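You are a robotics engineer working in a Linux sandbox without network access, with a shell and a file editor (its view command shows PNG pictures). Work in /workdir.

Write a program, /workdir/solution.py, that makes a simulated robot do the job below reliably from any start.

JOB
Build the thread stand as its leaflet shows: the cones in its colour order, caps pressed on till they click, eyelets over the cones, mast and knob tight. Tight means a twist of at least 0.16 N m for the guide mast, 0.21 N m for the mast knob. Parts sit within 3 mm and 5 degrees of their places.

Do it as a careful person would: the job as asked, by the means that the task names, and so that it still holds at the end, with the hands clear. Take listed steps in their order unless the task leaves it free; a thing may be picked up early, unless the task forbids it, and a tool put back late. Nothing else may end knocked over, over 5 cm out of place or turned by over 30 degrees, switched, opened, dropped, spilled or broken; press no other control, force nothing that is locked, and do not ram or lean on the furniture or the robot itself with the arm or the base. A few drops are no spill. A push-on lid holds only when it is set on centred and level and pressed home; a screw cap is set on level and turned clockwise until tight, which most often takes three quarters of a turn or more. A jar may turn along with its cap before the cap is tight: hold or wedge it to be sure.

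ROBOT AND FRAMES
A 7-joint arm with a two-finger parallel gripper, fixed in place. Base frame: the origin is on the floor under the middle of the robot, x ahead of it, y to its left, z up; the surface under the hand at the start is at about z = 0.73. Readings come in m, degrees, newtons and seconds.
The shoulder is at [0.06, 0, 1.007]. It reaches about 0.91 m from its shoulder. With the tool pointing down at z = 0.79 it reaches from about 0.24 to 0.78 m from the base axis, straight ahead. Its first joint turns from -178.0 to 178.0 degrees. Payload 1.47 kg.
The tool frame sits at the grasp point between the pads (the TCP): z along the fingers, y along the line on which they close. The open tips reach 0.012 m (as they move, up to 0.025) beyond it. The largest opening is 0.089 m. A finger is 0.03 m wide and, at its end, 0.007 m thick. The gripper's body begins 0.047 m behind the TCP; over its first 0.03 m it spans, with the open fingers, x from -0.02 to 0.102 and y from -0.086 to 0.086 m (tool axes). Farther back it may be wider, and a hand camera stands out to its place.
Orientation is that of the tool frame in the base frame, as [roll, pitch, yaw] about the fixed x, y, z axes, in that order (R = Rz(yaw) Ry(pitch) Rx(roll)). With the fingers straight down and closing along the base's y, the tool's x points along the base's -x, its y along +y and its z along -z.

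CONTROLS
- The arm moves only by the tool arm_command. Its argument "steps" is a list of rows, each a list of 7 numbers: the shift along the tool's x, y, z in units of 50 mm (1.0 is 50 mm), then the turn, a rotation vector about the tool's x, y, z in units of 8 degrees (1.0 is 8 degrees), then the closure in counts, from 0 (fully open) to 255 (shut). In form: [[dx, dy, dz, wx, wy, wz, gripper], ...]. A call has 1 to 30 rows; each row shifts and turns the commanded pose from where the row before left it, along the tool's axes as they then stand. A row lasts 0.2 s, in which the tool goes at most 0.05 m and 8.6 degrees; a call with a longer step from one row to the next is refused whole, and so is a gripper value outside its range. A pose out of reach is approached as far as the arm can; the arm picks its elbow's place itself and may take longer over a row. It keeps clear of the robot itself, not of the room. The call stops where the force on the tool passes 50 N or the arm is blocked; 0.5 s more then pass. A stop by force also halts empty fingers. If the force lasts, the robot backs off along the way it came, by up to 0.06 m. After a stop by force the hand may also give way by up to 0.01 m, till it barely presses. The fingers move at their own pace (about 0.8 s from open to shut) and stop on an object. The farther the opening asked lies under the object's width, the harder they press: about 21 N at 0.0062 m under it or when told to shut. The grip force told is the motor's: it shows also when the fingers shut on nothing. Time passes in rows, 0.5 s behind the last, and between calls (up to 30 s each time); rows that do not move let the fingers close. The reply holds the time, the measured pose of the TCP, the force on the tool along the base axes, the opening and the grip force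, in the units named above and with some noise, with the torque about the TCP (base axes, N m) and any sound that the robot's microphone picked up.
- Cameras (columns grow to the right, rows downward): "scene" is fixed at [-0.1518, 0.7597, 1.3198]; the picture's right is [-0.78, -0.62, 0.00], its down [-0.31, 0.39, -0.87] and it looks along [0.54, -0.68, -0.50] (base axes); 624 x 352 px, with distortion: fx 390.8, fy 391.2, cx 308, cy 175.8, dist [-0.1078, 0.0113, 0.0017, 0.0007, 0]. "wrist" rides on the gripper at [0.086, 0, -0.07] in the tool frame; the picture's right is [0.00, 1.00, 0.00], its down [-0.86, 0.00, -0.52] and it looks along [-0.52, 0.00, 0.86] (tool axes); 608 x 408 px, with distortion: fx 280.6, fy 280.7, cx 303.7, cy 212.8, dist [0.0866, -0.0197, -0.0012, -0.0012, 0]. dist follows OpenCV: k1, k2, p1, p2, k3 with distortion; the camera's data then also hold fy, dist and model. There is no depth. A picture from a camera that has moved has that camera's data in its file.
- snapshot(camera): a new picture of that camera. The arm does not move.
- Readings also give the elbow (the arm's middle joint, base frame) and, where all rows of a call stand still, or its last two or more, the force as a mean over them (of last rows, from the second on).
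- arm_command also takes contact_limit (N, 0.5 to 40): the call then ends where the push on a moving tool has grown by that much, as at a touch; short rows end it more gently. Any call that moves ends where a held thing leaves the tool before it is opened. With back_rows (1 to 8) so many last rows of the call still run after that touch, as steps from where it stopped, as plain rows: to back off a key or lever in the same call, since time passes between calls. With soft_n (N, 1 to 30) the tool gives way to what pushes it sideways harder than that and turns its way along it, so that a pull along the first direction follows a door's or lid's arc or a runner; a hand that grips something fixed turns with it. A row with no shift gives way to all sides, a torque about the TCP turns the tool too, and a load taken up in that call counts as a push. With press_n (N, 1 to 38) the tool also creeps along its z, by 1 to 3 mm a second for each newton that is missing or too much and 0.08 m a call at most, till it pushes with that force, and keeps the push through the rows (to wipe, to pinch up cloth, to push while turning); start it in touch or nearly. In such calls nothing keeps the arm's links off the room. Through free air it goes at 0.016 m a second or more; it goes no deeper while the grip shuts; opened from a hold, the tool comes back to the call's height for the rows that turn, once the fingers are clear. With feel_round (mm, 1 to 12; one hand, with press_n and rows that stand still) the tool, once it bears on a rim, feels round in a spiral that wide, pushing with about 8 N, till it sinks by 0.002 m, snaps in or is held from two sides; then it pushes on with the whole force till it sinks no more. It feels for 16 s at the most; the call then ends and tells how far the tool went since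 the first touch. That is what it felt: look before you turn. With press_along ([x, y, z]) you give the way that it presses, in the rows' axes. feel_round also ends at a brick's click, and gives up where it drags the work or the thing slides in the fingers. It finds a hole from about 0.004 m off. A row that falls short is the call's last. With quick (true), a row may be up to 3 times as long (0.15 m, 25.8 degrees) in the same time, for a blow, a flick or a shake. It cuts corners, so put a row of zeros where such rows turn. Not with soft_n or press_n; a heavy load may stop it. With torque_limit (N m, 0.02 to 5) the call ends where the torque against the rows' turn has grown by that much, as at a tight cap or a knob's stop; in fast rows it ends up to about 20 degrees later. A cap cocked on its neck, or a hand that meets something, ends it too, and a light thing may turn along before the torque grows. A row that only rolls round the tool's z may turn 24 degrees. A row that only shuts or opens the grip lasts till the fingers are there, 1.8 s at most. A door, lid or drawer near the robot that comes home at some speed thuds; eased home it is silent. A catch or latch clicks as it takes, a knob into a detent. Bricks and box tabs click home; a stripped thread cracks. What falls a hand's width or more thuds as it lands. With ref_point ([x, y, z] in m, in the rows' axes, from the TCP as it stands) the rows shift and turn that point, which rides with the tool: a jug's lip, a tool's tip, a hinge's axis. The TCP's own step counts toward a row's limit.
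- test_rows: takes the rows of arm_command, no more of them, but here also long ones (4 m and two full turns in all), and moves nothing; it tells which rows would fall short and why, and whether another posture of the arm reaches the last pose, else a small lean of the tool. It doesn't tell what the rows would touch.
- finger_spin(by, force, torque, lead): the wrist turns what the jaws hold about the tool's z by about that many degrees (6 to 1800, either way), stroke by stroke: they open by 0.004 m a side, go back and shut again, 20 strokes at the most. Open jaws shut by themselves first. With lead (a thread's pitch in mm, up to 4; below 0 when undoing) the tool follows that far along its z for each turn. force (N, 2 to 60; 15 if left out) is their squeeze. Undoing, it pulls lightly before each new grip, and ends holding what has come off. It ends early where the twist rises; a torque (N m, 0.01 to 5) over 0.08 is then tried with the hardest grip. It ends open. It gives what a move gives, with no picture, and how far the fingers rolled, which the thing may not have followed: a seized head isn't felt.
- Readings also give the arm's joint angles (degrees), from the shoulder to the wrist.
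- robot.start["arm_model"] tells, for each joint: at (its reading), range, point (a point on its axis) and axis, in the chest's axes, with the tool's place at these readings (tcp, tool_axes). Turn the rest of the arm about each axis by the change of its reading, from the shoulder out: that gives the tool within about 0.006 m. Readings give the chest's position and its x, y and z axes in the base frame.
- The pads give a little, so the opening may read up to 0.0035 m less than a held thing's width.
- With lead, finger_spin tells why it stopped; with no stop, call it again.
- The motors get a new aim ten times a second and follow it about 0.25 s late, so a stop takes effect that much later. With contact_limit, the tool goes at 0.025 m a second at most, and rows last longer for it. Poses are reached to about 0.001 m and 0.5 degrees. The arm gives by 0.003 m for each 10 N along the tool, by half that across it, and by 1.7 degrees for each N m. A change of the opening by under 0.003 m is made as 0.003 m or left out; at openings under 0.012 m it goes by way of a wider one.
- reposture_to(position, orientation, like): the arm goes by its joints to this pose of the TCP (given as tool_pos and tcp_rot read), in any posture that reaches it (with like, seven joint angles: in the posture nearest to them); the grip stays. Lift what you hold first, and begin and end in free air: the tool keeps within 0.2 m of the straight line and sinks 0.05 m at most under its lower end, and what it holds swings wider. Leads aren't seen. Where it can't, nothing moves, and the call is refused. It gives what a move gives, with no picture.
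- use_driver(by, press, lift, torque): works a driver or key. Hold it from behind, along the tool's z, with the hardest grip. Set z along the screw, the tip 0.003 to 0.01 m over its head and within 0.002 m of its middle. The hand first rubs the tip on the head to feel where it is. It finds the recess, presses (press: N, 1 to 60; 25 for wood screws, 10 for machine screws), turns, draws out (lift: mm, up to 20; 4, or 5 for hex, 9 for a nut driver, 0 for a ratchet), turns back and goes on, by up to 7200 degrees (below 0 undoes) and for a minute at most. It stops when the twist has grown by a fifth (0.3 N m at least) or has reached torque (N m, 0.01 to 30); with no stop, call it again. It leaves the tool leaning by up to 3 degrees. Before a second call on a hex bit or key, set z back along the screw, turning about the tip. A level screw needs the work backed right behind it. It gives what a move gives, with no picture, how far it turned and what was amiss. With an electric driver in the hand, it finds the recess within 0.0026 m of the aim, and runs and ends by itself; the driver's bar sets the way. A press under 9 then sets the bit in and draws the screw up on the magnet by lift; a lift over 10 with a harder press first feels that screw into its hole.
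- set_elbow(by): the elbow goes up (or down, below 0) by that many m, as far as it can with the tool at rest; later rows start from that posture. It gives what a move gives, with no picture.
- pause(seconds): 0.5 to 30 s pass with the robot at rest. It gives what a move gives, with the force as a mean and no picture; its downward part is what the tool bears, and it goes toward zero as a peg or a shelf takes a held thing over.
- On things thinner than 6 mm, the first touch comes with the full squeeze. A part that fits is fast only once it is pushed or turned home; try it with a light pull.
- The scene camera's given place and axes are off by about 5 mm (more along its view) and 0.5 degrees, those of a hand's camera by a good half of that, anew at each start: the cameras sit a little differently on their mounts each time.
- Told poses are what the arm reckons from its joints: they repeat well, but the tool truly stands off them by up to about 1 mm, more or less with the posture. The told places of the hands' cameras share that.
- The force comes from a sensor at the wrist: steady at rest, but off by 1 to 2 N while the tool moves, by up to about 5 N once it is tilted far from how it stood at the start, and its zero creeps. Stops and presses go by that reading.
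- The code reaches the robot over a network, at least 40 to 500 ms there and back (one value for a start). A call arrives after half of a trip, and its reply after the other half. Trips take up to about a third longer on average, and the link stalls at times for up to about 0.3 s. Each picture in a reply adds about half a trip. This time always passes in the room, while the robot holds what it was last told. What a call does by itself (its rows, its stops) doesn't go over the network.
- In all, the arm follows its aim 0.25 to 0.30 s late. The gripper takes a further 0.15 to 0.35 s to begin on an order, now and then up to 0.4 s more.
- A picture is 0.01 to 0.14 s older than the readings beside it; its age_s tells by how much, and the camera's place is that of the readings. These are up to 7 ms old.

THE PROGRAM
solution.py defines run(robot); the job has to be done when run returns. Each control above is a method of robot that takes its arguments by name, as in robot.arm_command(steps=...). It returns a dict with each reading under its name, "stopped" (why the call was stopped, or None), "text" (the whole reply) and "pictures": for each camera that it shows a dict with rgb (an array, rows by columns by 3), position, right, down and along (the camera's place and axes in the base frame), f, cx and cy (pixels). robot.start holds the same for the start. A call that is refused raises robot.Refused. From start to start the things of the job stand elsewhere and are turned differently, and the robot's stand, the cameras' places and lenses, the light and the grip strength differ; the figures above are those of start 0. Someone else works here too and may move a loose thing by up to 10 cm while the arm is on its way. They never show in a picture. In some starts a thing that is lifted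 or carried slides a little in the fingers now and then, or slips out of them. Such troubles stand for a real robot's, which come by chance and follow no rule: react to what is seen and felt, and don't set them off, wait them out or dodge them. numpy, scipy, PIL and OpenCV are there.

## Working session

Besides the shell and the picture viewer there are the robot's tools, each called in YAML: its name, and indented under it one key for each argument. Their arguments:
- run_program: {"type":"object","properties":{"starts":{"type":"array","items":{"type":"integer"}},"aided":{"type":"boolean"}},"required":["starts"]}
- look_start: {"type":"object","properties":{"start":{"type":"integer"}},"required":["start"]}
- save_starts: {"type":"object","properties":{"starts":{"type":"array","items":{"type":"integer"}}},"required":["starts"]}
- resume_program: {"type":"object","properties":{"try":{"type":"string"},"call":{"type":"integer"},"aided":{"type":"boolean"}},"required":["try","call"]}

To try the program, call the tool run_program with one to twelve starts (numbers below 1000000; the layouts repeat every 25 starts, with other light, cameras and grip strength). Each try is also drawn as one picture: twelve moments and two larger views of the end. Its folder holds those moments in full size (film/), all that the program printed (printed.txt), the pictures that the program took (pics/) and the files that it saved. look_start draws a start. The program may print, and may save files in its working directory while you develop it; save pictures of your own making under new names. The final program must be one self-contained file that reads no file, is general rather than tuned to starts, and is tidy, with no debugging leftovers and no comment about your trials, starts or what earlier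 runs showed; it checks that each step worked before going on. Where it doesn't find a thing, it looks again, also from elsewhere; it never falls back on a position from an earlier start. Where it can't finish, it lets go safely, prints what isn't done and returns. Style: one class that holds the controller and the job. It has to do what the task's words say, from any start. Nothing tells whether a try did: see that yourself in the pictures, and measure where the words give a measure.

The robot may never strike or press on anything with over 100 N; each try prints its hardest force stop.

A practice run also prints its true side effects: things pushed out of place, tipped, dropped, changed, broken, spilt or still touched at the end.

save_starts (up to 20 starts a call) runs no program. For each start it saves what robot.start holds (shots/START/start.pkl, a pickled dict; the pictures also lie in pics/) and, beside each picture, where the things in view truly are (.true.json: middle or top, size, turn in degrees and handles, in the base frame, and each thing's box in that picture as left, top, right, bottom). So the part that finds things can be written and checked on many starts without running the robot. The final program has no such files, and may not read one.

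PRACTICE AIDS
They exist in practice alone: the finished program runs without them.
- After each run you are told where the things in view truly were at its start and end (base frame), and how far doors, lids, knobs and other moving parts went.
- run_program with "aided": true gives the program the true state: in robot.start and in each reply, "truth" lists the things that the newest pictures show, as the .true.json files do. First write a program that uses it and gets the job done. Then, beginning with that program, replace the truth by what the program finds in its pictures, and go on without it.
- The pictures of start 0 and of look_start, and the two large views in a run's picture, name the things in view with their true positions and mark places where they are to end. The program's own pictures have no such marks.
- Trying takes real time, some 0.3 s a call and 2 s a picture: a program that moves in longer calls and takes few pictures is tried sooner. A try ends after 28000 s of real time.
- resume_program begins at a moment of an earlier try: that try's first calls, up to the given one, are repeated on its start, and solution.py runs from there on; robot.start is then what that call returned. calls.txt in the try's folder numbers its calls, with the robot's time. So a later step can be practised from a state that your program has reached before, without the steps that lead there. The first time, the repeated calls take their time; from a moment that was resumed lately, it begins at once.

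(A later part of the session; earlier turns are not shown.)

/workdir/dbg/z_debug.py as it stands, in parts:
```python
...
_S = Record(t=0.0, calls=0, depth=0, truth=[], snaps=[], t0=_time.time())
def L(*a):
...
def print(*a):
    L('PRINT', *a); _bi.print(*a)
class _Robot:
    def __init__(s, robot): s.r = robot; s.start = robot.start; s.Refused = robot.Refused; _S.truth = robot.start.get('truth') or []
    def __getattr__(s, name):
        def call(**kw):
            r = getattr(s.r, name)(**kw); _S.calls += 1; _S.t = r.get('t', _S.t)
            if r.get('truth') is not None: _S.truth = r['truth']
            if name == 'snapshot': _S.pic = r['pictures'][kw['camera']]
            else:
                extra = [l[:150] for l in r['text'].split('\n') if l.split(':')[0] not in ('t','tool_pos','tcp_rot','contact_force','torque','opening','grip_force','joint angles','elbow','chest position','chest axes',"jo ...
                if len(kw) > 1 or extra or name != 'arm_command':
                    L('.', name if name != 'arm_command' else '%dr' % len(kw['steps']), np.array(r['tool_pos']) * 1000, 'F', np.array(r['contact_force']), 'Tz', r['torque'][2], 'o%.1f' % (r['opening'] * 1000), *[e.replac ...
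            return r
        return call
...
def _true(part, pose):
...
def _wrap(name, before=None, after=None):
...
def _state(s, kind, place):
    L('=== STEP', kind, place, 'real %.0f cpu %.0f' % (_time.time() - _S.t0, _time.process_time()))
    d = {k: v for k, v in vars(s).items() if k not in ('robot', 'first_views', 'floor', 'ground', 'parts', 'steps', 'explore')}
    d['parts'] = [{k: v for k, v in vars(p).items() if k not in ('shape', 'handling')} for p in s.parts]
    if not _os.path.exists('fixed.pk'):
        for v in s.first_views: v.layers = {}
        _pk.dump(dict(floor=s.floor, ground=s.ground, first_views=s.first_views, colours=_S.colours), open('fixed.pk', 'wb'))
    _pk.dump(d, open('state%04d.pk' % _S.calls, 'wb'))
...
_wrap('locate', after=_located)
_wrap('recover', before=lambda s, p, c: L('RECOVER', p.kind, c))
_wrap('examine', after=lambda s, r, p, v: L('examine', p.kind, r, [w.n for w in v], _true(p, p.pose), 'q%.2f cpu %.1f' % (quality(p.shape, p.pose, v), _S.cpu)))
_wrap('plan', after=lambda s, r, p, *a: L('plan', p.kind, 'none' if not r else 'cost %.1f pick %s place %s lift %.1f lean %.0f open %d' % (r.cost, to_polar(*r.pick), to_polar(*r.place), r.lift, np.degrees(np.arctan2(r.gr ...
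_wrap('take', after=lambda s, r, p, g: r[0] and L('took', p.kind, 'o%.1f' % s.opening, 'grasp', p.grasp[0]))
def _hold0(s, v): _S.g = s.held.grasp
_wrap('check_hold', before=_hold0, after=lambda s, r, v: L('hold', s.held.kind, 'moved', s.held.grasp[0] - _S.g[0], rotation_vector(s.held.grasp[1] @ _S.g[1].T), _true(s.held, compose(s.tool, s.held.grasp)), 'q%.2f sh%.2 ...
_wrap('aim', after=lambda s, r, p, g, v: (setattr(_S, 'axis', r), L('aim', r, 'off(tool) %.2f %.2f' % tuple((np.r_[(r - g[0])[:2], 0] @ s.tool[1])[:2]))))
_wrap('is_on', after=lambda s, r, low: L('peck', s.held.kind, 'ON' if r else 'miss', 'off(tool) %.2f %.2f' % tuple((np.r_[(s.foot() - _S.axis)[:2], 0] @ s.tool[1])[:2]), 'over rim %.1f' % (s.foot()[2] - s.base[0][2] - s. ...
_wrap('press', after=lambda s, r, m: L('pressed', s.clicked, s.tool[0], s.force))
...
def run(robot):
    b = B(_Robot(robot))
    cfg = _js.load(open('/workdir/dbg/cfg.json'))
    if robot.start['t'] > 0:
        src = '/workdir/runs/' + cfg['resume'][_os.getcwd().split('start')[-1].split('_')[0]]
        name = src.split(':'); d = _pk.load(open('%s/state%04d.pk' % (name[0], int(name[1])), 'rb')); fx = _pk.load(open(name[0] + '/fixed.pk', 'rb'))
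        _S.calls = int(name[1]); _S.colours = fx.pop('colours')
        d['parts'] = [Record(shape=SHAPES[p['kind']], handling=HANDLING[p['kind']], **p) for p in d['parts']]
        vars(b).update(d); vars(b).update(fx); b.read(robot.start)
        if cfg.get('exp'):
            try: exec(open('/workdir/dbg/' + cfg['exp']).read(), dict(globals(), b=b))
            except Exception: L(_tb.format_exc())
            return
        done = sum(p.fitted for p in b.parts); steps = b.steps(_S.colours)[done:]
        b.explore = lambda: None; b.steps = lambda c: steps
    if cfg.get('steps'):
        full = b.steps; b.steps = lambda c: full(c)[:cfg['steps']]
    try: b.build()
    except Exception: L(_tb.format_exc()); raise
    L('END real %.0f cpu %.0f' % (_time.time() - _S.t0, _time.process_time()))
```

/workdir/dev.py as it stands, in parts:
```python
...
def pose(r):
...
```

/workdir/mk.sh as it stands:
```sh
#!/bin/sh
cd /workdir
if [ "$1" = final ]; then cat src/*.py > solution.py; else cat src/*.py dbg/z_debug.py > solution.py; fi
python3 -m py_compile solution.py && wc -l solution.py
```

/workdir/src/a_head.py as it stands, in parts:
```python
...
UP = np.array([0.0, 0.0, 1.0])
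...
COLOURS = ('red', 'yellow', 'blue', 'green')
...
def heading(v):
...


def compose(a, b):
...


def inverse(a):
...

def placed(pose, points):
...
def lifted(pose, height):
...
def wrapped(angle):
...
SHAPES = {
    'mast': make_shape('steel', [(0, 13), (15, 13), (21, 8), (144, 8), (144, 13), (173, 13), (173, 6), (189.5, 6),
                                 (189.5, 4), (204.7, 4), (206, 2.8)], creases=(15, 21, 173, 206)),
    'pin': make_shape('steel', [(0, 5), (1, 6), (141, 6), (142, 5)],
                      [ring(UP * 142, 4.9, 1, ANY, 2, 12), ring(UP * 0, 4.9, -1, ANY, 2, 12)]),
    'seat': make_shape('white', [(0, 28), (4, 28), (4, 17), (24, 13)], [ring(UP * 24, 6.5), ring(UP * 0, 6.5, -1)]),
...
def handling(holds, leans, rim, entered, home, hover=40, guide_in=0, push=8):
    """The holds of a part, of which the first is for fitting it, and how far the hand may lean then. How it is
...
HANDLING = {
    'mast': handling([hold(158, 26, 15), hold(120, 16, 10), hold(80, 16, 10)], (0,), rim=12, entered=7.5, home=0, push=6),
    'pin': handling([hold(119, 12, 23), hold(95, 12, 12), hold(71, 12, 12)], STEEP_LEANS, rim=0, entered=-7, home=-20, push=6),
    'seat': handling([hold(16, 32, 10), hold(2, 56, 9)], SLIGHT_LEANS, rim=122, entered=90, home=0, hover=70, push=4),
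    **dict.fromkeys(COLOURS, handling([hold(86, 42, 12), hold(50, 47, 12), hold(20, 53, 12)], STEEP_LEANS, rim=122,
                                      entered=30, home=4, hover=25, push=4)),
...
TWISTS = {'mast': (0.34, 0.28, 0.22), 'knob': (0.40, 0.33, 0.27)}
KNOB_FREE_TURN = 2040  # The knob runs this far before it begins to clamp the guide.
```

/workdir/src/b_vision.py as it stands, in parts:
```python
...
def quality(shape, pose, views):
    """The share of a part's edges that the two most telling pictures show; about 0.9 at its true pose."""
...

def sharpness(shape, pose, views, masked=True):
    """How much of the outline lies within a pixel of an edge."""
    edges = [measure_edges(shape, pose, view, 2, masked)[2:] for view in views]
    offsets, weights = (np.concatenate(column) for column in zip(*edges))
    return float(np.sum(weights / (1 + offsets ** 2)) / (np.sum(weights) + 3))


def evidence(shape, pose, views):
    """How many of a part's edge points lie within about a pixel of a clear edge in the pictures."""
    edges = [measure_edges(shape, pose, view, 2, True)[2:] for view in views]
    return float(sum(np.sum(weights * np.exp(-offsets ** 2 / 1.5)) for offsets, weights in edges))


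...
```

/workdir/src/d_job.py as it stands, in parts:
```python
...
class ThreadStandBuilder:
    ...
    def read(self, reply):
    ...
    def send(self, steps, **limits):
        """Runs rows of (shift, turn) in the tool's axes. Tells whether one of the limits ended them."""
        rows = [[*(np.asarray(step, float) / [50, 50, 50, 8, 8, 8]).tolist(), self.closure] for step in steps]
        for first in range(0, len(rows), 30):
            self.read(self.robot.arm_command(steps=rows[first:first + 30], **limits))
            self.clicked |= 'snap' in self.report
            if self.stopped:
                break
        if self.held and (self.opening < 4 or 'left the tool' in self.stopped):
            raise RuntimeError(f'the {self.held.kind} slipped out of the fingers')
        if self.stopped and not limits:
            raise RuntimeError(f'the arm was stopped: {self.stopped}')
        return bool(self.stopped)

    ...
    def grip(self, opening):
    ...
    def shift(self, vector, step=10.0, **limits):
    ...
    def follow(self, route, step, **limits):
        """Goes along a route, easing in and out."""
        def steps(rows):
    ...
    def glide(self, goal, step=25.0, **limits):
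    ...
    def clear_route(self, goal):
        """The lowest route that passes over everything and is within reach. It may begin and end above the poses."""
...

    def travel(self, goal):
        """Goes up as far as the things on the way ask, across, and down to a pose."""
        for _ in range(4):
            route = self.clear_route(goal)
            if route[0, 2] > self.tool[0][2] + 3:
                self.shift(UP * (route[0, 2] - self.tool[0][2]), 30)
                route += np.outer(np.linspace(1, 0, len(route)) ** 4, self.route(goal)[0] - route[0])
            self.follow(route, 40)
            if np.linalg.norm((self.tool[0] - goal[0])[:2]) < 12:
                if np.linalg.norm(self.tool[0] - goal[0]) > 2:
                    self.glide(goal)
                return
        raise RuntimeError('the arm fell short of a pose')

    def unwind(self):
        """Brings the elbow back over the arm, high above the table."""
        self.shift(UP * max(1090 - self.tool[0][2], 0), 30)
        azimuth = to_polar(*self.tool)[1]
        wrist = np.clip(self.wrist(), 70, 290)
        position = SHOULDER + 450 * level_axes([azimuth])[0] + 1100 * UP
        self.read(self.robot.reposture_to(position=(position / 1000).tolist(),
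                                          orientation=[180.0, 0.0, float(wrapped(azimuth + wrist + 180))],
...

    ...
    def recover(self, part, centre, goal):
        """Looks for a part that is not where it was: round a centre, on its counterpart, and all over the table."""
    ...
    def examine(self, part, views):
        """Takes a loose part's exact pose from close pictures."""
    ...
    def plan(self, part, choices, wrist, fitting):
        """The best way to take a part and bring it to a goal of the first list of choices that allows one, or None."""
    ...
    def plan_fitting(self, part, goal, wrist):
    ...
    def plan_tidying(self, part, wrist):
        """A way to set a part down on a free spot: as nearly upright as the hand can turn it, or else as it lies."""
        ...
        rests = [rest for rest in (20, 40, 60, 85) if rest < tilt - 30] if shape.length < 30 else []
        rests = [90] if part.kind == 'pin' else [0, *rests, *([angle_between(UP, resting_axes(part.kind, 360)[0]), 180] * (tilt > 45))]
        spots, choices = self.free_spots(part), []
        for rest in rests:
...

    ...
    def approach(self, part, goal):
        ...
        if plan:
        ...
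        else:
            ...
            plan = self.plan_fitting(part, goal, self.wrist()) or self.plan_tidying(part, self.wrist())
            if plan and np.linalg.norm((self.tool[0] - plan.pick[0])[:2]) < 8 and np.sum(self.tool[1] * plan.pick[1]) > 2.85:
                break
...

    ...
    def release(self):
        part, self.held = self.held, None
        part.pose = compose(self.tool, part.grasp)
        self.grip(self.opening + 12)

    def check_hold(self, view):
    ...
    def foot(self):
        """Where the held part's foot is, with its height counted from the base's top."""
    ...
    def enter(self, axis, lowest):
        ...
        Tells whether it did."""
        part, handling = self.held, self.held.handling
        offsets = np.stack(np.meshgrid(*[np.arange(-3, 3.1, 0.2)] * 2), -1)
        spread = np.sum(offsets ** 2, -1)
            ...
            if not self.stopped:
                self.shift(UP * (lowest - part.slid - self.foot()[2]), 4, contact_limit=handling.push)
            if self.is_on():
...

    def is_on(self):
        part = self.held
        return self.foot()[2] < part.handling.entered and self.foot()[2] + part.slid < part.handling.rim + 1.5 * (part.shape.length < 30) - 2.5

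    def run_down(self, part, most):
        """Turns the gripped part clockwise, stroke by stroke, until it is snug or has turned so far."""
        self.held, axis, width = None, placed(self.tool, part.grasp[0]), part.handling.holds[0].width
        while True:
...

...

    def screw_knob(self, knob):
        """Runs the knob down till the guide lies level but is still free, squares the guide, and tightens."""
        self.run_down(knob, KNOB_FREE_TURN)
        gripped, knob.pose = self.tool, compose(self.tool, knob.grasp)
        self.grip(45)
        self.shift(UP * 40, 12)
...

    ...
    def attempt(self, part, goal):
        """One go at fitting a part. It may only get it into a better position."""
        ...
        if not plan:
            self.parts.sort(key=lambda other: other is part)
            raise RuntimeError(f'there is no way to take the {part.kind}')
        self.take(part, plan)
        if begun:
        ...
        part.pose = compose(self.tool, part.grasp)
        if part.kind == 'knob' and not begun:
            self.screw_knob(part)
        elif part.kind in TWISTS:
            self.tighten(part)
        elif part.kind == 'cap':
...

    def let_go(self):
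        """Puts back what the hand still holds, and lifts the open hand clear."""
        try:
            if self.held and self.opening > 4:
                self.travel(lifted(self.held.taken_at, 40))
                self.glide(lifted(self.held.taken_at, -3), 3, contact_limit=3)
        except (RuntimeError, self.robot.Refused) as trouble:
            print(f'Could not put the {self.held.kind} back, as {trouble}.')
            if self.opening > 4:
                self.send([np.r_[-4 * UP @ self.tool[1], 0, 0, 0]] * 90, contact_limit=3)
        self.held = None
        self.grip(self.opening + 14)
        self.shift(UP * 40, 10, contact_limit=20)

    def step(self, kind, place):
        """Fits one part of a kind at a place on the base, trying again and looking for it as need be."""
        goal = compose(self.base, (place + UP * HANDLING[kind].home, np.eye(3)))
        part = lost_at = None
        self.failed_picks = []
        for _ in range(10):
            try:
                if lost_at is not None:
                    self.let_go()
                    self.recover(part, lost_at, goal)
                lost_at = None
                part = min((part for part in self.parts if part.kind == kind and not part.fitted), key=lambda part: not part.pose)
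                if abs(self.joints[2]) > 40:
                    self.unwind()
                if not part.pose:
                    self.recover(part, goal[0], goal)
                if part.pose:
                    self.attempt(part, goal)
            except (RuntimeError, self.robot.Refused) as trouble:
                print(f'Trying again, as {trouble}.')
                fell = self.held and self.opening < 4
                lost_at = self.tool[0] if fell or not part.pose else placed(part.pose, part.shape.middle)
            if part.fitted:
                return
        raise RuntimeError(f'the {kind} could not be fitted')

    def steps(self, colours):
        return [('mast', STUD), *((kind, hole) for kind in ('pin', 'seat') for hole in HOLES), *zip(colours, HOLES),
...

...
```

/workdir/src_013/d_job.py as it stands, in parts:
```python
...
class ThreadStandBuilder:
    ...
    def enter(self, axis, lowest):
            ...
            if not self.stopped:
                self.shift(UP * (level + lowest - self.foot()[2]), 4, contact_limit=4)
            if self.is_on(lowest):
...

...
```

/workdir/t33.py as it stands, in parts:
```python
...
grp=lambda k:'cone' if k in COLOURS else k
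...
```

```bash
cd /workdir; cat > /tmp/patch.py <<'EOF'
s = open('src/d_job.py').read()
def rep(a, b):
    global s
    assert s.count(a) == 1, (s.count(a), a)
    s = s.replace(a, b)
def between(start, end, new):
    global s
    assert s.count(start) == 1 and s.count(end) == 1, (start, end)
    s = s[:s.index(start)] + new + s[s.index(end):]

between('    def is_on(self):', '    def run_down(self', '''    def is_on(self):
        return self.foot()[2] < self.held.handling.entered

''')
rep("part, handling = self.held, self.held.handling\n        offsets", "handling = self.held.handling\n        offsets")
rep("lowest - part.slid - self.foot()[2]", "lowest - self.foot()[2]")
rep("""            raise RuntimeError(f'the {self.held.kind} slipped out of the fingers')
""", """            part, self.held = self.held, None
            part.pose = compose(self.tool, part.grasp)
            raise RuntimeError(f'the {part.kind} slipped out of the fingers')
""")
between('    def travel(self, goal):', '    def unwind(self', '''    def is_over(self, pose):
        """Whether the hand has only to go up or down to reach a pose, but for a little."""
        return (np.linalg.norm((self.tool[0] - pose[0])[:2]) < 10 and np.sum(self.tool[1] * pose[1]) > 2.85 and
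                abs(np.ptp(self.route(pose)[:, 3])) < 90)

    def travel(self, goal):
        """Goes up as far as the things on the way ask, across, and down to a pose."""
        for _ in range(4):
            if not self.is_over(goal):
                route = self.clear_route(goal)
                if route[0, 2] > self.tool[0][2] + 3:
                    self.shift(UP * (route[0, 2] - self.tool[0][2]), 30)
                    route += np.outer(np.linspace(1, 0, len(route)) ** 4, self.route(goal)[0] - route[0])
                self.follow(route, 40)
            if self.is_over(goal):
                if np.linalg.norm(self.tool[0] - goal[0]) > 2 or np.sum(self.tool[1] * goal[1]) < 2.999:
                    self.glide(goal)
                return
        raise RuntimeError('the arm fell short of a pose')

''')
rep("if plan and np.linalg.norm((self.tool[0] - plan.pick[0])[:2]) < 8 and np.sum(self.tool[1] * plan.pick[1]) > 2.85:",
    "if plan and self.is_over(plan.pick):")
rep("self.held, axis, width = None, placed(self.tool, part.grasp[0]), part.handling.holds[0].width",
    "self.held, axis, width = None, part.pose[0], part.handling.holds[0].width")
rep("def screw_knob(self, knob):", "def screw_knob(self, knob, free_turn):")
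rep("""        self.run_down(knob, KNOB_FREE_TURN)
        gripped, knob.pose = self.tool, compose(self.tool, knob.grasp)
""", """        self.run_down(knob, free_turn)
        gripped = self.tool
""")
rep("""        if part.kind == 'knob' and not begun:
            self.screw_knob(part)
        elif part.kind in TWISTS:
""", """        if part.kind == 'knob':
            self.screw_knob(part, 0 if begun else KNOB_FREE_TURN)
        elif part.kind == 'mast':
""")
rep("""            self.parts.sort(key=lambda other: other is part)
            raise RuntimeError(f'there is no way to take the {part.kind}')
""", """            print(f'There is no way to take the {part.kind} as it lies.')
            return self.parts.sort(key=lambda other: other is part)
""")
between('    def let_go(self):', '    def steps(self, colours', '''    def let_go(self):
        """Puts back what the hand still holds, and lifts the open hand clear."""
        try:
            if self.held:
                back = self.held.taken_at
                self.travel(lifted(back, 40))
                self.glide(lifted(back, -3), 3, contact_limit=3)
        except (RuntimeError, self.robot.Refused) as trouble:
            print(f'A part could not be put back, as {trouble}.')
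            if self.held:
                self.shift(-UP * 300, 4, contact_limit=3)
        if self.held:
            self.release()
        else:
            self.grip(self.opening + 14)
        self.shift(UP * 40, 10, contact_limit=20)

    def step(self, kind, place):
        """Fits one part of a kind at a place on the base, trying again and looking for it as need be."""
        goal = compose(self.base, (place + UP * HANDLING[kind].home, np.eye(3)))
        self.failed_picks, self.clicked, troubled = [], False, False
        part = self.next_part(kind)
        for _ in range(10):
            try:
                if troubled:
                    self.let_go()
                if abs(self.joints[2]) > 40:
                    self.unwind()
                if troubled or not part.pose:
                    self.recover(part, placed(part.pose, part.shape.middle) if part.pose else goal[0], goal)
                part, troubled = part if part.pose and troubled else self.next_part(kind), False
                if part.pose:
                    self.attempt(part, goal)
            except (RuntimeError, self.robot.Refused) as trouble:
                print(f'Trying again, as {trouble}.')
                troubled = True
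            if part.fitted:
                return
        raise RuntimeError(f'the {kind} could not be fitted')

    def next_part(self, kind):
        return min((part for part in self.parts if part.kind == kind and not part.fitted), key=lambda part: not part.pose)

''')
open('src/d_job.py', 'w').write(s)
EOF
python3 /tmp/patch.py && ./mk.sh; cat t33.py; cat t11.py; cat ev.py; cat tv.py; cat lg.sh
```

```text
1741 solution.py
from tv import *
E,H=pickle.load(open('ev.pk','rb'))
def mid_of(k,p): return placed(p,SHAPES[k].middle if k!='guide' else [-27.5,0,10])
grp=lambda k:'cone' if k in COLOURS else k
kinds=sys.argv[2].split(',') if len(sys.argv)>2 else None
shown=0;R={}; FX={}
rng=np.random.default_rng(1)
if 'e' in sys.argv[1]:
  for d,k,idx,p,t in E:
    if kinds and grp(k) not in kinds: continue
    if d not in FX: FX[d]=pickle.load(open(f'runs/{d}/fixed.pk','rb'))
    V=loadrun(d,idx); b=ThreadStandBuilder.__new__(ThreadStandBuilder); b.floor=FX[d]['floor']; b.ground=FX[d]['ground']; b.base=V[-1].base
    part=Record(kind=k,shape=SHAPES[k],handling=HANDLING[k],pose=p); b.parts=[part]
    ok=b.examine(part,V); e=(mid_of(k,part.pose)-(np.array(t['centre'])*1000+UP*0.8)); et=np.r_[e[:2],0]@V[-1].tool[1]; dt=angle_between(UP,part.pose[1][:,2])-t['tilt']
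    if k=='pin': dt=min(abs(dt),abs(180-angle_between(UP,part.pose[1][:,2])-t['tilt']))
    R.setdefault(('E',grp(k)),[]).append([*et[:2],e[2],dt])
    if not ok or np.hypot(*e[:2])>2 or abs(dt)>5: print('E',d,k,idx,ok,et[:2],'%.1f %.1f'%(e[2],dt),'q%.2f'%quality(part.shape,part.pose,V))
if 'h' in sys.argv[1]:
  for d,k,n,p,t in H:
    if kinds and grp(k) not in kinds: continue
    v=loadrun(d,[n])[0]; true=p[0]+(np.array(t['centre'])*1000+UP*0.8)-mid_of(k,p),p[1]
    for tag,off in (('0',np.zeros(3)),('s',UP*rng.uniform(3,14 if k not in ('cap','knob','guide','seat') else 6))):
        b=ThreadStandBuilder.__new__(ThreadStandBuilder); b.tool=v.tool; b.base=v.base
        prior=true[0]+off+v.tool[1][:,0]*rng.normal()*0.6+UP*rng.normal()*0.5,true[1]
        if np.linalg.norm(p[0]-true[0])<1.5 and tag=='0': prior=p
        b.parts=[Record(kind=kk,shape=SHAPES[kk],pose=pp,fitted=False) for kk,pp,h in v.parts if pp is not None and not h]
        b.held=Record(kind=k,shape=SHAPES[k],handling=HANDLING[k],grasp=compose(inverse(v.tool),prior))
        b.check_hold(v); q=compose(v.tool,b.held.grasp)
        e=q[0]-true[0]; et=np.r_[e[:2],0]@v.tool[1]; dt=angle_between(q[1][:,2],true[1][:,2])
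        R.setdefault(('H'+tag,grp(k)),[]).append([*et[:2],e[2],dt])
        if (np.hypot(*e[:2])>2 or abs(e[2])>2.5 or dt>2) and (shown:=shown+1)<14: print('H'+tag,d[:3],d[9:],k,n,et[:2],'%.1f %.1f'%(e[2],dt),'off %.1f'%off[2],b.scores.round().astype(int).tolist())
print('bad',shown)
for k,r in sorted(R.items()): r=np.array(r); print(k,len(r),'median',np.median(r,0),'sd',r.std(0))
from tv import *
np.set_printoptions(precision=0)
M=pickle.load(open('mounts.pk','rb'))
for s in eval(sys.argv[1]):
    st=pickle.load(open(f'shots/{s}/start.pkl','rb'))
    b=ThreadStandBuilder(Record(start=st)); V=load(f'runs/009_start{s}',M[s][0])[:11]; W=V[:6]
    b.base=(np.r_[M[s][1][0][:2],764.],turned(UP*heading(M[s][1][1][:,0]))); b.mount=M[s][0]
    b.calibrate(V,0.1)
    b.mat,b.leaflet=match_mat(b.base,W),match_leaflet(b.base,W); b.chart(); t=time.time(); b.locate(W)
    b.chart([(part.kind, part.pose if part.kind == 'guide' else (part.pose[0], b.base[1])) for part in b.parts if part.pose and part.kind in STANDS])
    print('start',s,'%.0fs'%(time.time()-t),[read_colours(b.leaflet,v) for v in V if read_colours(b.leaflet,v)])
    for kind,place in b.steps(COLOURS):
        goal=compose(b.base,(place+UP*HANDLING[kind].home,np.eye(3)))
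        p=[p for p in b.parts if p.kind==kind and not p.fitted][0]
        if not p.pose: print(kind,'MISSING'); p.pose=goal; p.fitted=True; continue
        T=[x for x in V[0].truth if kind in x['name'].split() and np.linalg.norm(np.array(x['centre'])*1000-placed(p.pose,p.shape.middle))<12]
        if not T or T[0]['tilt']<3:
            if p.pose[1][2,2]>0.8 and kind!='guide': m=placed(p.pose,p.shape.middle); p.pose=(np.r_[m[:2],b.floor[cells(m)]],np.eye(3))
        t=time.time(); r=b.plan_fitting(p,goal); how='direct'
        if not r: r=b.plan_tidying(p); how='TIDY'
        print('  ',kind,'q%.2f tilt %.0f'%(quality(p.shape,p.pose,W),angle_between(UP,p.pose[1][:,2])),how,'none' if not r else 'cost %.1f pick %s place %s lift %.1f lean %.0f open %d' % (r.cost, to_polar(*r.pick), to_polar(*r.place), r.lift, np.degrees(np.arctan2(r.grasp[1][0, 2], -r.grasp[1][2, 2])), r.opening),'%.1fs'%(time.time()-t))
        p.pose=goal; p.fitted=True
# collects examine and hold events with truth into ev.pk
from tv import *
import re
E=[];H=[]
def truth_of(v,k,mid):
    T=[t for t in v.truth if k in t['name'].split()]
    if not T: return None
    t=min(T,key=lambda t:np.linalg.norm(np.array(t['centre'])*1000-mid))
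    return t if np.linalg.norm(np.array(t['centre'])*1000-mid)<25 else None
def mid_of(k,p): return placed(p,SHAPES[k].middle if k!='guide' else [-27.5,0,10])
for d in sys.argv[1:]:
    d=d.split('/')[-1]; S=pickle.load(open(f'runs/{d}/snaps.pk','rb')); took=False
    for l in open(f'runs/{d}/log.txt'):
        m=re.search(r'examine (\w+) (\w+) \[([\d, ]+)\] \[([-\d. ]+)\]',l)
        if m:
            k=m[1]; idx=eval('['+m[3]+']'); at=np.array(m[4].split(),float); x=S[idx[-1]]
            p=min((p for kk,p,h in x['parts'] if kk==k and p is not None),key=lambda p:np.linalg.norm(mid_of(k,p)-at))
            t=truth_of(Record(truth=x['truth']),k,mid_of(k,p))
            if t: E.append((d,k,idx,p,t))
    first=None
    for n,x in enumerate(S):
        h=[(k,p) for k,p,hh in x['parts'] if hh]
        if not h: first=None; continue
        k,p=h[0]
        if first is None: first=compose(inverse(x['tool']),p); c=0
        c+=1
        p=compose(x['tool'],first); t=truth_of(Record(truth=x['truth']),k,mid_of(k,p))
        if t and c<3 and abs(angle_between(UP,p[1][:,2])-t['tilt'])<2.5: H.append((d,k,n,p,t))
pickle.dump((E,H),open('ev.pk','wb')); print(len(E),len(H))
import pickle,glob,sys,time,os,types
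import numpy as np,cv2
np.set_printoptions(precision=2,suppress=True,linewidth=170)
for f in sorted(glob.glob('/workdir/src/*.py')): exec(compile(open(f).read(),f,'exec'))
from sheet import sheet
I0=(np.zeros(3),np.eye(3))
def load(d,mount=I0):
    V=[]
    for f in sorted(glob.glob(d+'/s[0-9]*.pkl')):
        x=pickle.load(open(f,'rb')); r=x['r']
        if x['pic']['rgb'].shape[1]==624 and x['pic']['rgb'].shape[0]==352: continue
        tool=(np.array(r['tool_pos'])*1000,Rotation.from_euler('xyz',r['tcp_rot'],degrees=True).as_matrix())
        v=make_view(x['pic'],tool,r['opening']*1000,mount); v.name=f.split('/')[-1][:-4]; v.truth=x['truth']; V.append(v)
    return V
def draw(v,items,sc=2,crop=None):
    im=cv2.resize(v.rgb.astype(np.uint8),None,fx=sc,fy=sc,interpolation=cv2.INTER_CUBIC)
    for sh,p in items:
        P,N,L,K=contour(sh,p[0][None],p[1][None],v.eye)
        for u,l,k in zip(project(v,P[0]),L[0],K):
            if l>0 and np.abs(u).max()<2000: cv2.circle(im,tuple(np.round((u+0.5)*sc-0.5).astype(int).tolist()),1 if sc>1 else 0,[(0,255,0),(255,255,0),(255,0,255),(0,255,255),(255,255,255)][k],-1)
    if crop is not None:
        c,r=crop; u=((project(v,c)+0.5)*sc).astype(int); im=cv2.copyMakeBorder(im,r,r,r,r,0); u=np.clip(u,0,np.array(im.shape[1::-1])-2*r); im=im[u[1]:u[1]+2*r,u[0]:u[0]+2*r]
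    return im
def truebase(truth):
    g=[t for t in truth if t['name']=='thread guide'][0]; R=turned(UP*(g['yaw']+90))
    return np.r_[np.array(g['centre'][:2])*1000,765]+R@[139.5,0,0],R
def mv(m): return np.r_[m[0],Rotation.from_matrix(m[1]).as_rotvec(degrees=True)]
def loadrun(d,idx=None):
    S=pickle.load(open(f'/workdir/runs/{d}/snaps.pk','rb')); V=[]
    for n,x in enumerate(S):
        if idx is not None and n not in idx: continue
        pic=dict(x['pic'],rgb=cv2.imread(f'/workdir/runs/{d}/p{n:03d}.png')[...,::-1].copy())
        v=make_view(pic,x['tool'],x['opening'],x['mount']); v.n=n; v.truth=x['truth']; v.parts=x['parts']; v.base=x['base']; v.opening=x['opening']; V.append(v)
    return V
#!/bin/bash
# usage: lg.sh run pattern [from] [to]
awk -v a=${3:-0} -v b=${4:-99999} '$1+0>=a && $1+0<=b' runs/$1/log.txt | grep -E "$2" | sed -E 's/ +/ /g; s/\[ /[/g; s/ \]/]/g; s/off\(tool\)/off/; s/ cpu [0-9.]+$//' | cut -c1-${W:-170}
```

```bash
cd /workdir; cat > /tmp/patch.py <<'EOF'
s = open('dbg/z_debug.py').read()
def rep(a, b):
    global s
    assert s.count(a) == 1, (s.count(a), a)
    s = s.replace(a, b)
rep("""        def call(**kw):
            r = getattr""", """        def call(**kw):
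            if name == 'arm_command': kw = _drop_hook(kw)
            r = getattr""")
rep("class _Robot:", """_rng = np.random.default_rng(int(_time.time()))
def _drop_hook(kw):
    b = getattr(_S, 'b', None)
    if b and b.held and len(kw) == 1 and len(kw['steps']) > 5 and _rng.random() < _S.drops.get('cone' if b.held.kind in COLOURS else b.held.kind, 0) and _S.dropped.count(b.held.kind) < 1:
        rows = [list(r) for r in kw['steps']]; k = int(_rng.integers(0, len(rows)))
        rows = rows[:k] + [[0] * 6 + [0]] * 6 + [[0] * 6 + [255]] * 7
        _S.dropped.append(b.held.kind); L('DROP', b.held.kind, 'at row', k, 'of', len(kw['steps']))
        return dict(steps=rows[-30:])
    return kw
class _Robot:""")
rep("'parts', 'steps', 'explore')", "'parts', 'steps', 'explore', 'step', 'missed')")
rep("""_wrap('recover', before=lambda s, p, c: L('RECOVER', p.kind, c))""",
"""_wrap('recover', before=lambda s, p, c, g: L('RECOVER', p.kind, c), after=lambda s, r, p, c, g: L('RECOVERED', p.kind, _true(p, p.pose) if p.pose else 'NOT FOUND', [(t['name'], np.array(t['centre']) * 1000, t['tilt']) for t in _S.truth if p.kind in t['name'].split()] if not p.pose else ''))
_wrap('measure_guide', after=lambda s, r, g, v: L('guide swing %.2f' % wrapped(heading(r[1][:, 0]) - heading(s.base[1][:, 0])), [w.n for w in v], 'q%.2f' % quality(SHAPES['guide'], r, v), [(t['yaw'], t['tilt']) for t in _S.truth if 'thread guide' == t['name']]))""")
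rep("L('examine', p.kind, r, ", "L('examine', p.kind, True, ")
rep("_wrap('take', after=lambda s, r, p, g: r[0] and L(", "_wrap('take', after=lambda s, r, p, g: L(")
rep("L('plan', p.kind, 'none'", "L('plan' if a[-1] else 'plan TIDY', p.kind, 'none'")
rep(""", 'q%.2f sh%.2f' % (quality(s.held.shape, compose(s.tool, s.held.grasp), [v]), sharpness(s.held.shape, compose(s.tool, s.held.grasp), [v]))))""",
    """, 'q%.2f snap %d' % (quality(s.held.shape, compose(s.tool, s.held.grasp), [v]), v.n)))""")
rep("lambda s, r, low: L('peck'", "lambda s, r: L('peck'")
rep("(s.foot()[2] - s.base[0][2] - s.held.handling.rim)", "(s.foot()[2] - s.held.handling.rim)")
rep("""    if robot.start['t'] > 0:
        src = '/workdir/runs/' + cfg['resume'][_os.getcwd().split('start')[-1].split('_')[0]]""",
"""    number = _os.getcwd().split('start')[-1].split('_')[0]
    _S.b, _S.drops, _S.dropped = b, cfg.get('drops', {}).get(number, {}), []
    if robot.start['t'] > 0:
        src = '/workdir/runs/' + cfg['resume'][number]""")
open('dbg/z_debug.py', 'w').write(s)
s = open('src/b_vision.py').read()
a = s.index('def sharpness('); b = s.index('def evidence(')
s = s[:a] + s[b:]
open('src/b_vision.py', 'w').write(s)

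s = open('t33.py').read()
rep("b.parts=[part]\n    ok=b.examine(part,V);", "b.parts=[part]; b.missed=[]; ok=True\n    try: b.examine(part,V)\n    except RuntimeError: ok=False\n   ")
rep("grasp=compose(inverse(v.tool),prior))", "grasp=compose(inverse(v.tool),prior),slid=0.0,pitch_doubt=0.4)")
rep(",b.scores.round().astype(int).tolist())", ")")
rep("    if kinds and grp(k) not in kinds: continue\n    v=loadrun", "    if kinds and grp(k) not in kinds or (k=='pin' and d[:3]=='012'): continue\n    v=loadrun")
open('t33.py', 'w').write(s)
s = open('t11.py').read()
rep("b.plan_fitting(p,goal)", "b.plan_fitting(p,goal,180)")
rep("b.plan_tidying(p)", "b.plan_tidying(p,180)")
open('t11.py', 'w').write(s)
EOF
python3 /tmp/patch.py && ./mk.sh; ls runs | tail -40; time python3 t33.py h guide,cap,seat 2>&1 | tail -20
```

```text
1747 solution.py
002_start1
004_start0
005_start0
006_start0
007_start0
007_start25
008_start25
008_start50
009_start100
009_start11
009_start12
009_start125
009_start17
009_start18
009_start20
009_start22
009_start25
009_start5
009_start75
009_start8
010_start0
010_start20
010_start8
011_start0
011_start20
011_start8
012_start0
012_start20
012_start5
013_start0
013_start11
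013_start18
013_start2
013_start5
013_start8
014_start20
015_start20
016_start20
bad 0
('H0', 'cap') 21 median [0.   0.02 0.18 0.09] sd [0.52 0.45 0.63 0.13]
('H0', 'guide') 8 median [-0.36 -0.16 -0.52  0.38] sd [0.5  0.45 0.41 0.13]
('H0', 'seat') 24 median [0.13 0.08 0.5  0.09] sd [0.5  0.39 0.77 0.13]
('Hs', 'cap') 21 median [-0.05  0.02  0.27  0.08] sd [0.53 0.43 0.99 0.13]
('Hs', 'guide') 8 median [-0.38 -0.16 -0.69  0.5 ] sd [0.48 0.43 0.45 0.13]
('Hs', 'seat') 24 median [0.1  0.05 0.58 0.07] sd [0.47 0.38 0.83 0.12]
real	0m12.507s
user	0m12.663s
sys	0m0.208s
```

```bash
cd /workdir; time python3 t11.py "[18,8]" 2>&1 | cut -c1-150 | grep -E "start|cap|knob|guide|mast|Error|File|none"
```

```text
start 18 47s [['red', 'yellow', 'blue', 'green'], ['red', 'yellow', 'blue', 'green'], ['red', 'yellow', 'blue', 'green'], ['red', 'yellow', 'blue', 'g
   mast q0.93 tilt 0 direct cost 0.2 pick [653.  62. 905. 178.   0.   0.] place [615.  44. 930. 321.   0.   0.] lift 0.0 lean 0 open 43 0.1s
   cap q1.00 tilt 0 direct cost 0.9 pick [555.  84. 764. 176.   0.   0.] place [565.  56. 899. 179.  -0.  -0.] lift 0.0 lean 0 open 45 0.2s
   cap q1.00 tilt 0 direct cost 1.1 pick [529.  75. 764. 185.   0.   0.] place [556.  48. 899. 187.  -0.  -0.] lift 0.0 lean 0 open 45 0.2s
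   cap q1.00 tilt 0 direct cost 2.3 pick [431.  77. 764. 183.   0.   0.] place [557.  40. 899. 185.  -0.  -0.] lift 0.0 lean 0 open 45 0.2s
  File "/workdir/t11.py", line 20, in <module>
  File "/workdir/src/d_job.py", line 476, in plan_tidying
TypeError: can't multiply sequence by non-int of type 'numpy.bool'
real	0m53.117s
user	1m9.647s
sys	0m1.787s
```

```bash
cd /workdir; sed -i 's/360)\[0\]), 180\] \* (tilt > 45))\]/360)[0]), 180] if tilt > 45 else [])]/; s/\[0, \*rests, \*(\[angle_between/[0, *rests, *([angle_between/' src/d_job.py; grep -n "rests = " src/d_job.py; (time python3 t11.py "[18]" 2>&1 | cut -c1-150 | grep -E "start|cap|knob|guide|mast|Error|File|none") & (python3 t11.py "[8]" 2>&1 | cut -c1-150 | grep -E "start|cap|knob|guide|mast|Error|File|none" > /tmp/o8); wait; cat /tmp/o8
```

```text
475:        rests = [rest for rest in (20, 40, 60, 85) if rest < tilt - 30] if shape.length < 30 else []
476:        rests = [90] if part.kind == 'pin' else [0, *rests, *([angle_between(UP, resting_axes(part.kind, 360)[0]), 180] if tilt > 45 else [])]
start 18 70s [['red', 'yellow', 'blue', 'green'], ['red', 'yellow', 'blue', 'green'], ['red', 'yellow', 'blue', 'green'], ['red', 'yellow', 'blue', 'g
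   mast q0.93 tilt 0 direct cost 0.2 pick [653.  62. 905. 178.   0.   0.] place [615.  44. 930. 321.   0.   0.] lift 0.0 lean 0 open 43 0.1s
   cap q1.00 tilt 0 direct cost 0.9 pick [555.  84. 764. 176.   0.   0.] place [565.  56. 899. 179.  -0.  -0.] lift 0.0 lean 0 open 45 0.2s
   cap q1.00 tilt 0 direct cost 1.1 pick [529.  75. 764. 185.   0.   0.] place [556.  48. 899. 187.  -0.  -0.] lift 0.0 lean 0 open 45 0.2s
   cap q1.00 tilt 0 direct cost 2.3 pick [431.  77. 764. 183.   0.   0.] place [557.  40. 899. 185.  -0.  -0.] lift 0.0 lean 0 open 45 0.2s
   cap q0.93 tilt 173 TIDY cost 46.7 pick [674.  88. 755. 246.  -2.  -4.] place [483.  73. 767. 247.  -8.  -9.] lift 0.0 lean 168 open 45 1.1s
   guide q0.97 tilt 1 direct cost 2.5 pick [413.  44. 776. 181.  -1.  -1.] place [585.  44. 963. 181.   0.   0.] lift 0.0 lean 0 open 26 0.2s
   knob q0.98 tilt 0 direct cost 0.2 pick [636.  10. 769. 180.   0.   0.] place [615.  44. 987. 321.   0.   0.] lift 0.0 lean 0 open 47 0.1s
start 8 68s [['red', 'yellow', 'blue', 'green'], ['red', 'yellow', 'blue', 'green'], ['red', 'yellow', 'blue', 'green'], ['red', 'yellow', 'blue', 'gr
   mast q0.88 tilt 0 direct cost 0.1 pick [631.  28. 906. 182.   0.   0.] place [556.  10. 931. 320.  -0.   0.] lift 0.0 lean 0 open 43 0.1s
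   cap q1.00 tilt 0 direct cost 1.0 pick [557.  51. 765. 179.   0.   0.] place [532.  24. 900. 176.   0.  -0.] lift 0.0 lean 0 open 45 0.2s
   cap q0.97 tilt 0 direct cost 1.3 pick [606.  49. 765. 181.   0.   0.] place [506.  16. 900. 184.   0.  -0.] lift 0.0 lean 0 open 45 0.2s
   cap q0.99 tilt 0 direct cost 2.2 pick [471.  43. 765. 177.   0.   0.] place [491.   7. 900. 173.   0.  -0.] lift 0.0 lean 0 open 45 0.2s
   cap q0.96 tilt 98 TIDY cost 43.8 pick [702.  50. 765. 215.  -9.  -9.] place [467.  42. 760. 118. -24. -66.] lift 4.4 lean 90 open 45 0.8s
   guide q0.98 tilt 0 direct cost 3.1 pick [360.  16. 777. 164.  -0.   0.] place [526.  11. 963. 169.  -0.   0.] lift 0.0 lean 0 open 33 0.2s
   knob q0.98 tilt 0 direct cost 0.8 pick [467. -43. 769. 183.   0.   0.] place [556.  10. 987. 320.  -0.   0.] lift 0.0 lean 0 open 47 0.1s
real	1m21.829s
user	1m20.306s
sys	0m1.926s
```

```bash
cd /workdir; ./mk.sh; grep -h "END" runs/013*/log.txt; python3 -m pyflakes solution.py 2>&1 | head; nproc
```

```text
1747 solution.py
2609 c1744  END real 5146 cpu 97
1389 c803  END real 2522 cpu 74
1251 c589  END real 2060 cpu 102
 405 c214  END real 664 cpu 60
2466 c1664  END real 4901 cpu 93
1192 c713  END real 2191 cpu 74
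python3.13: No module named pyflakes
2
```

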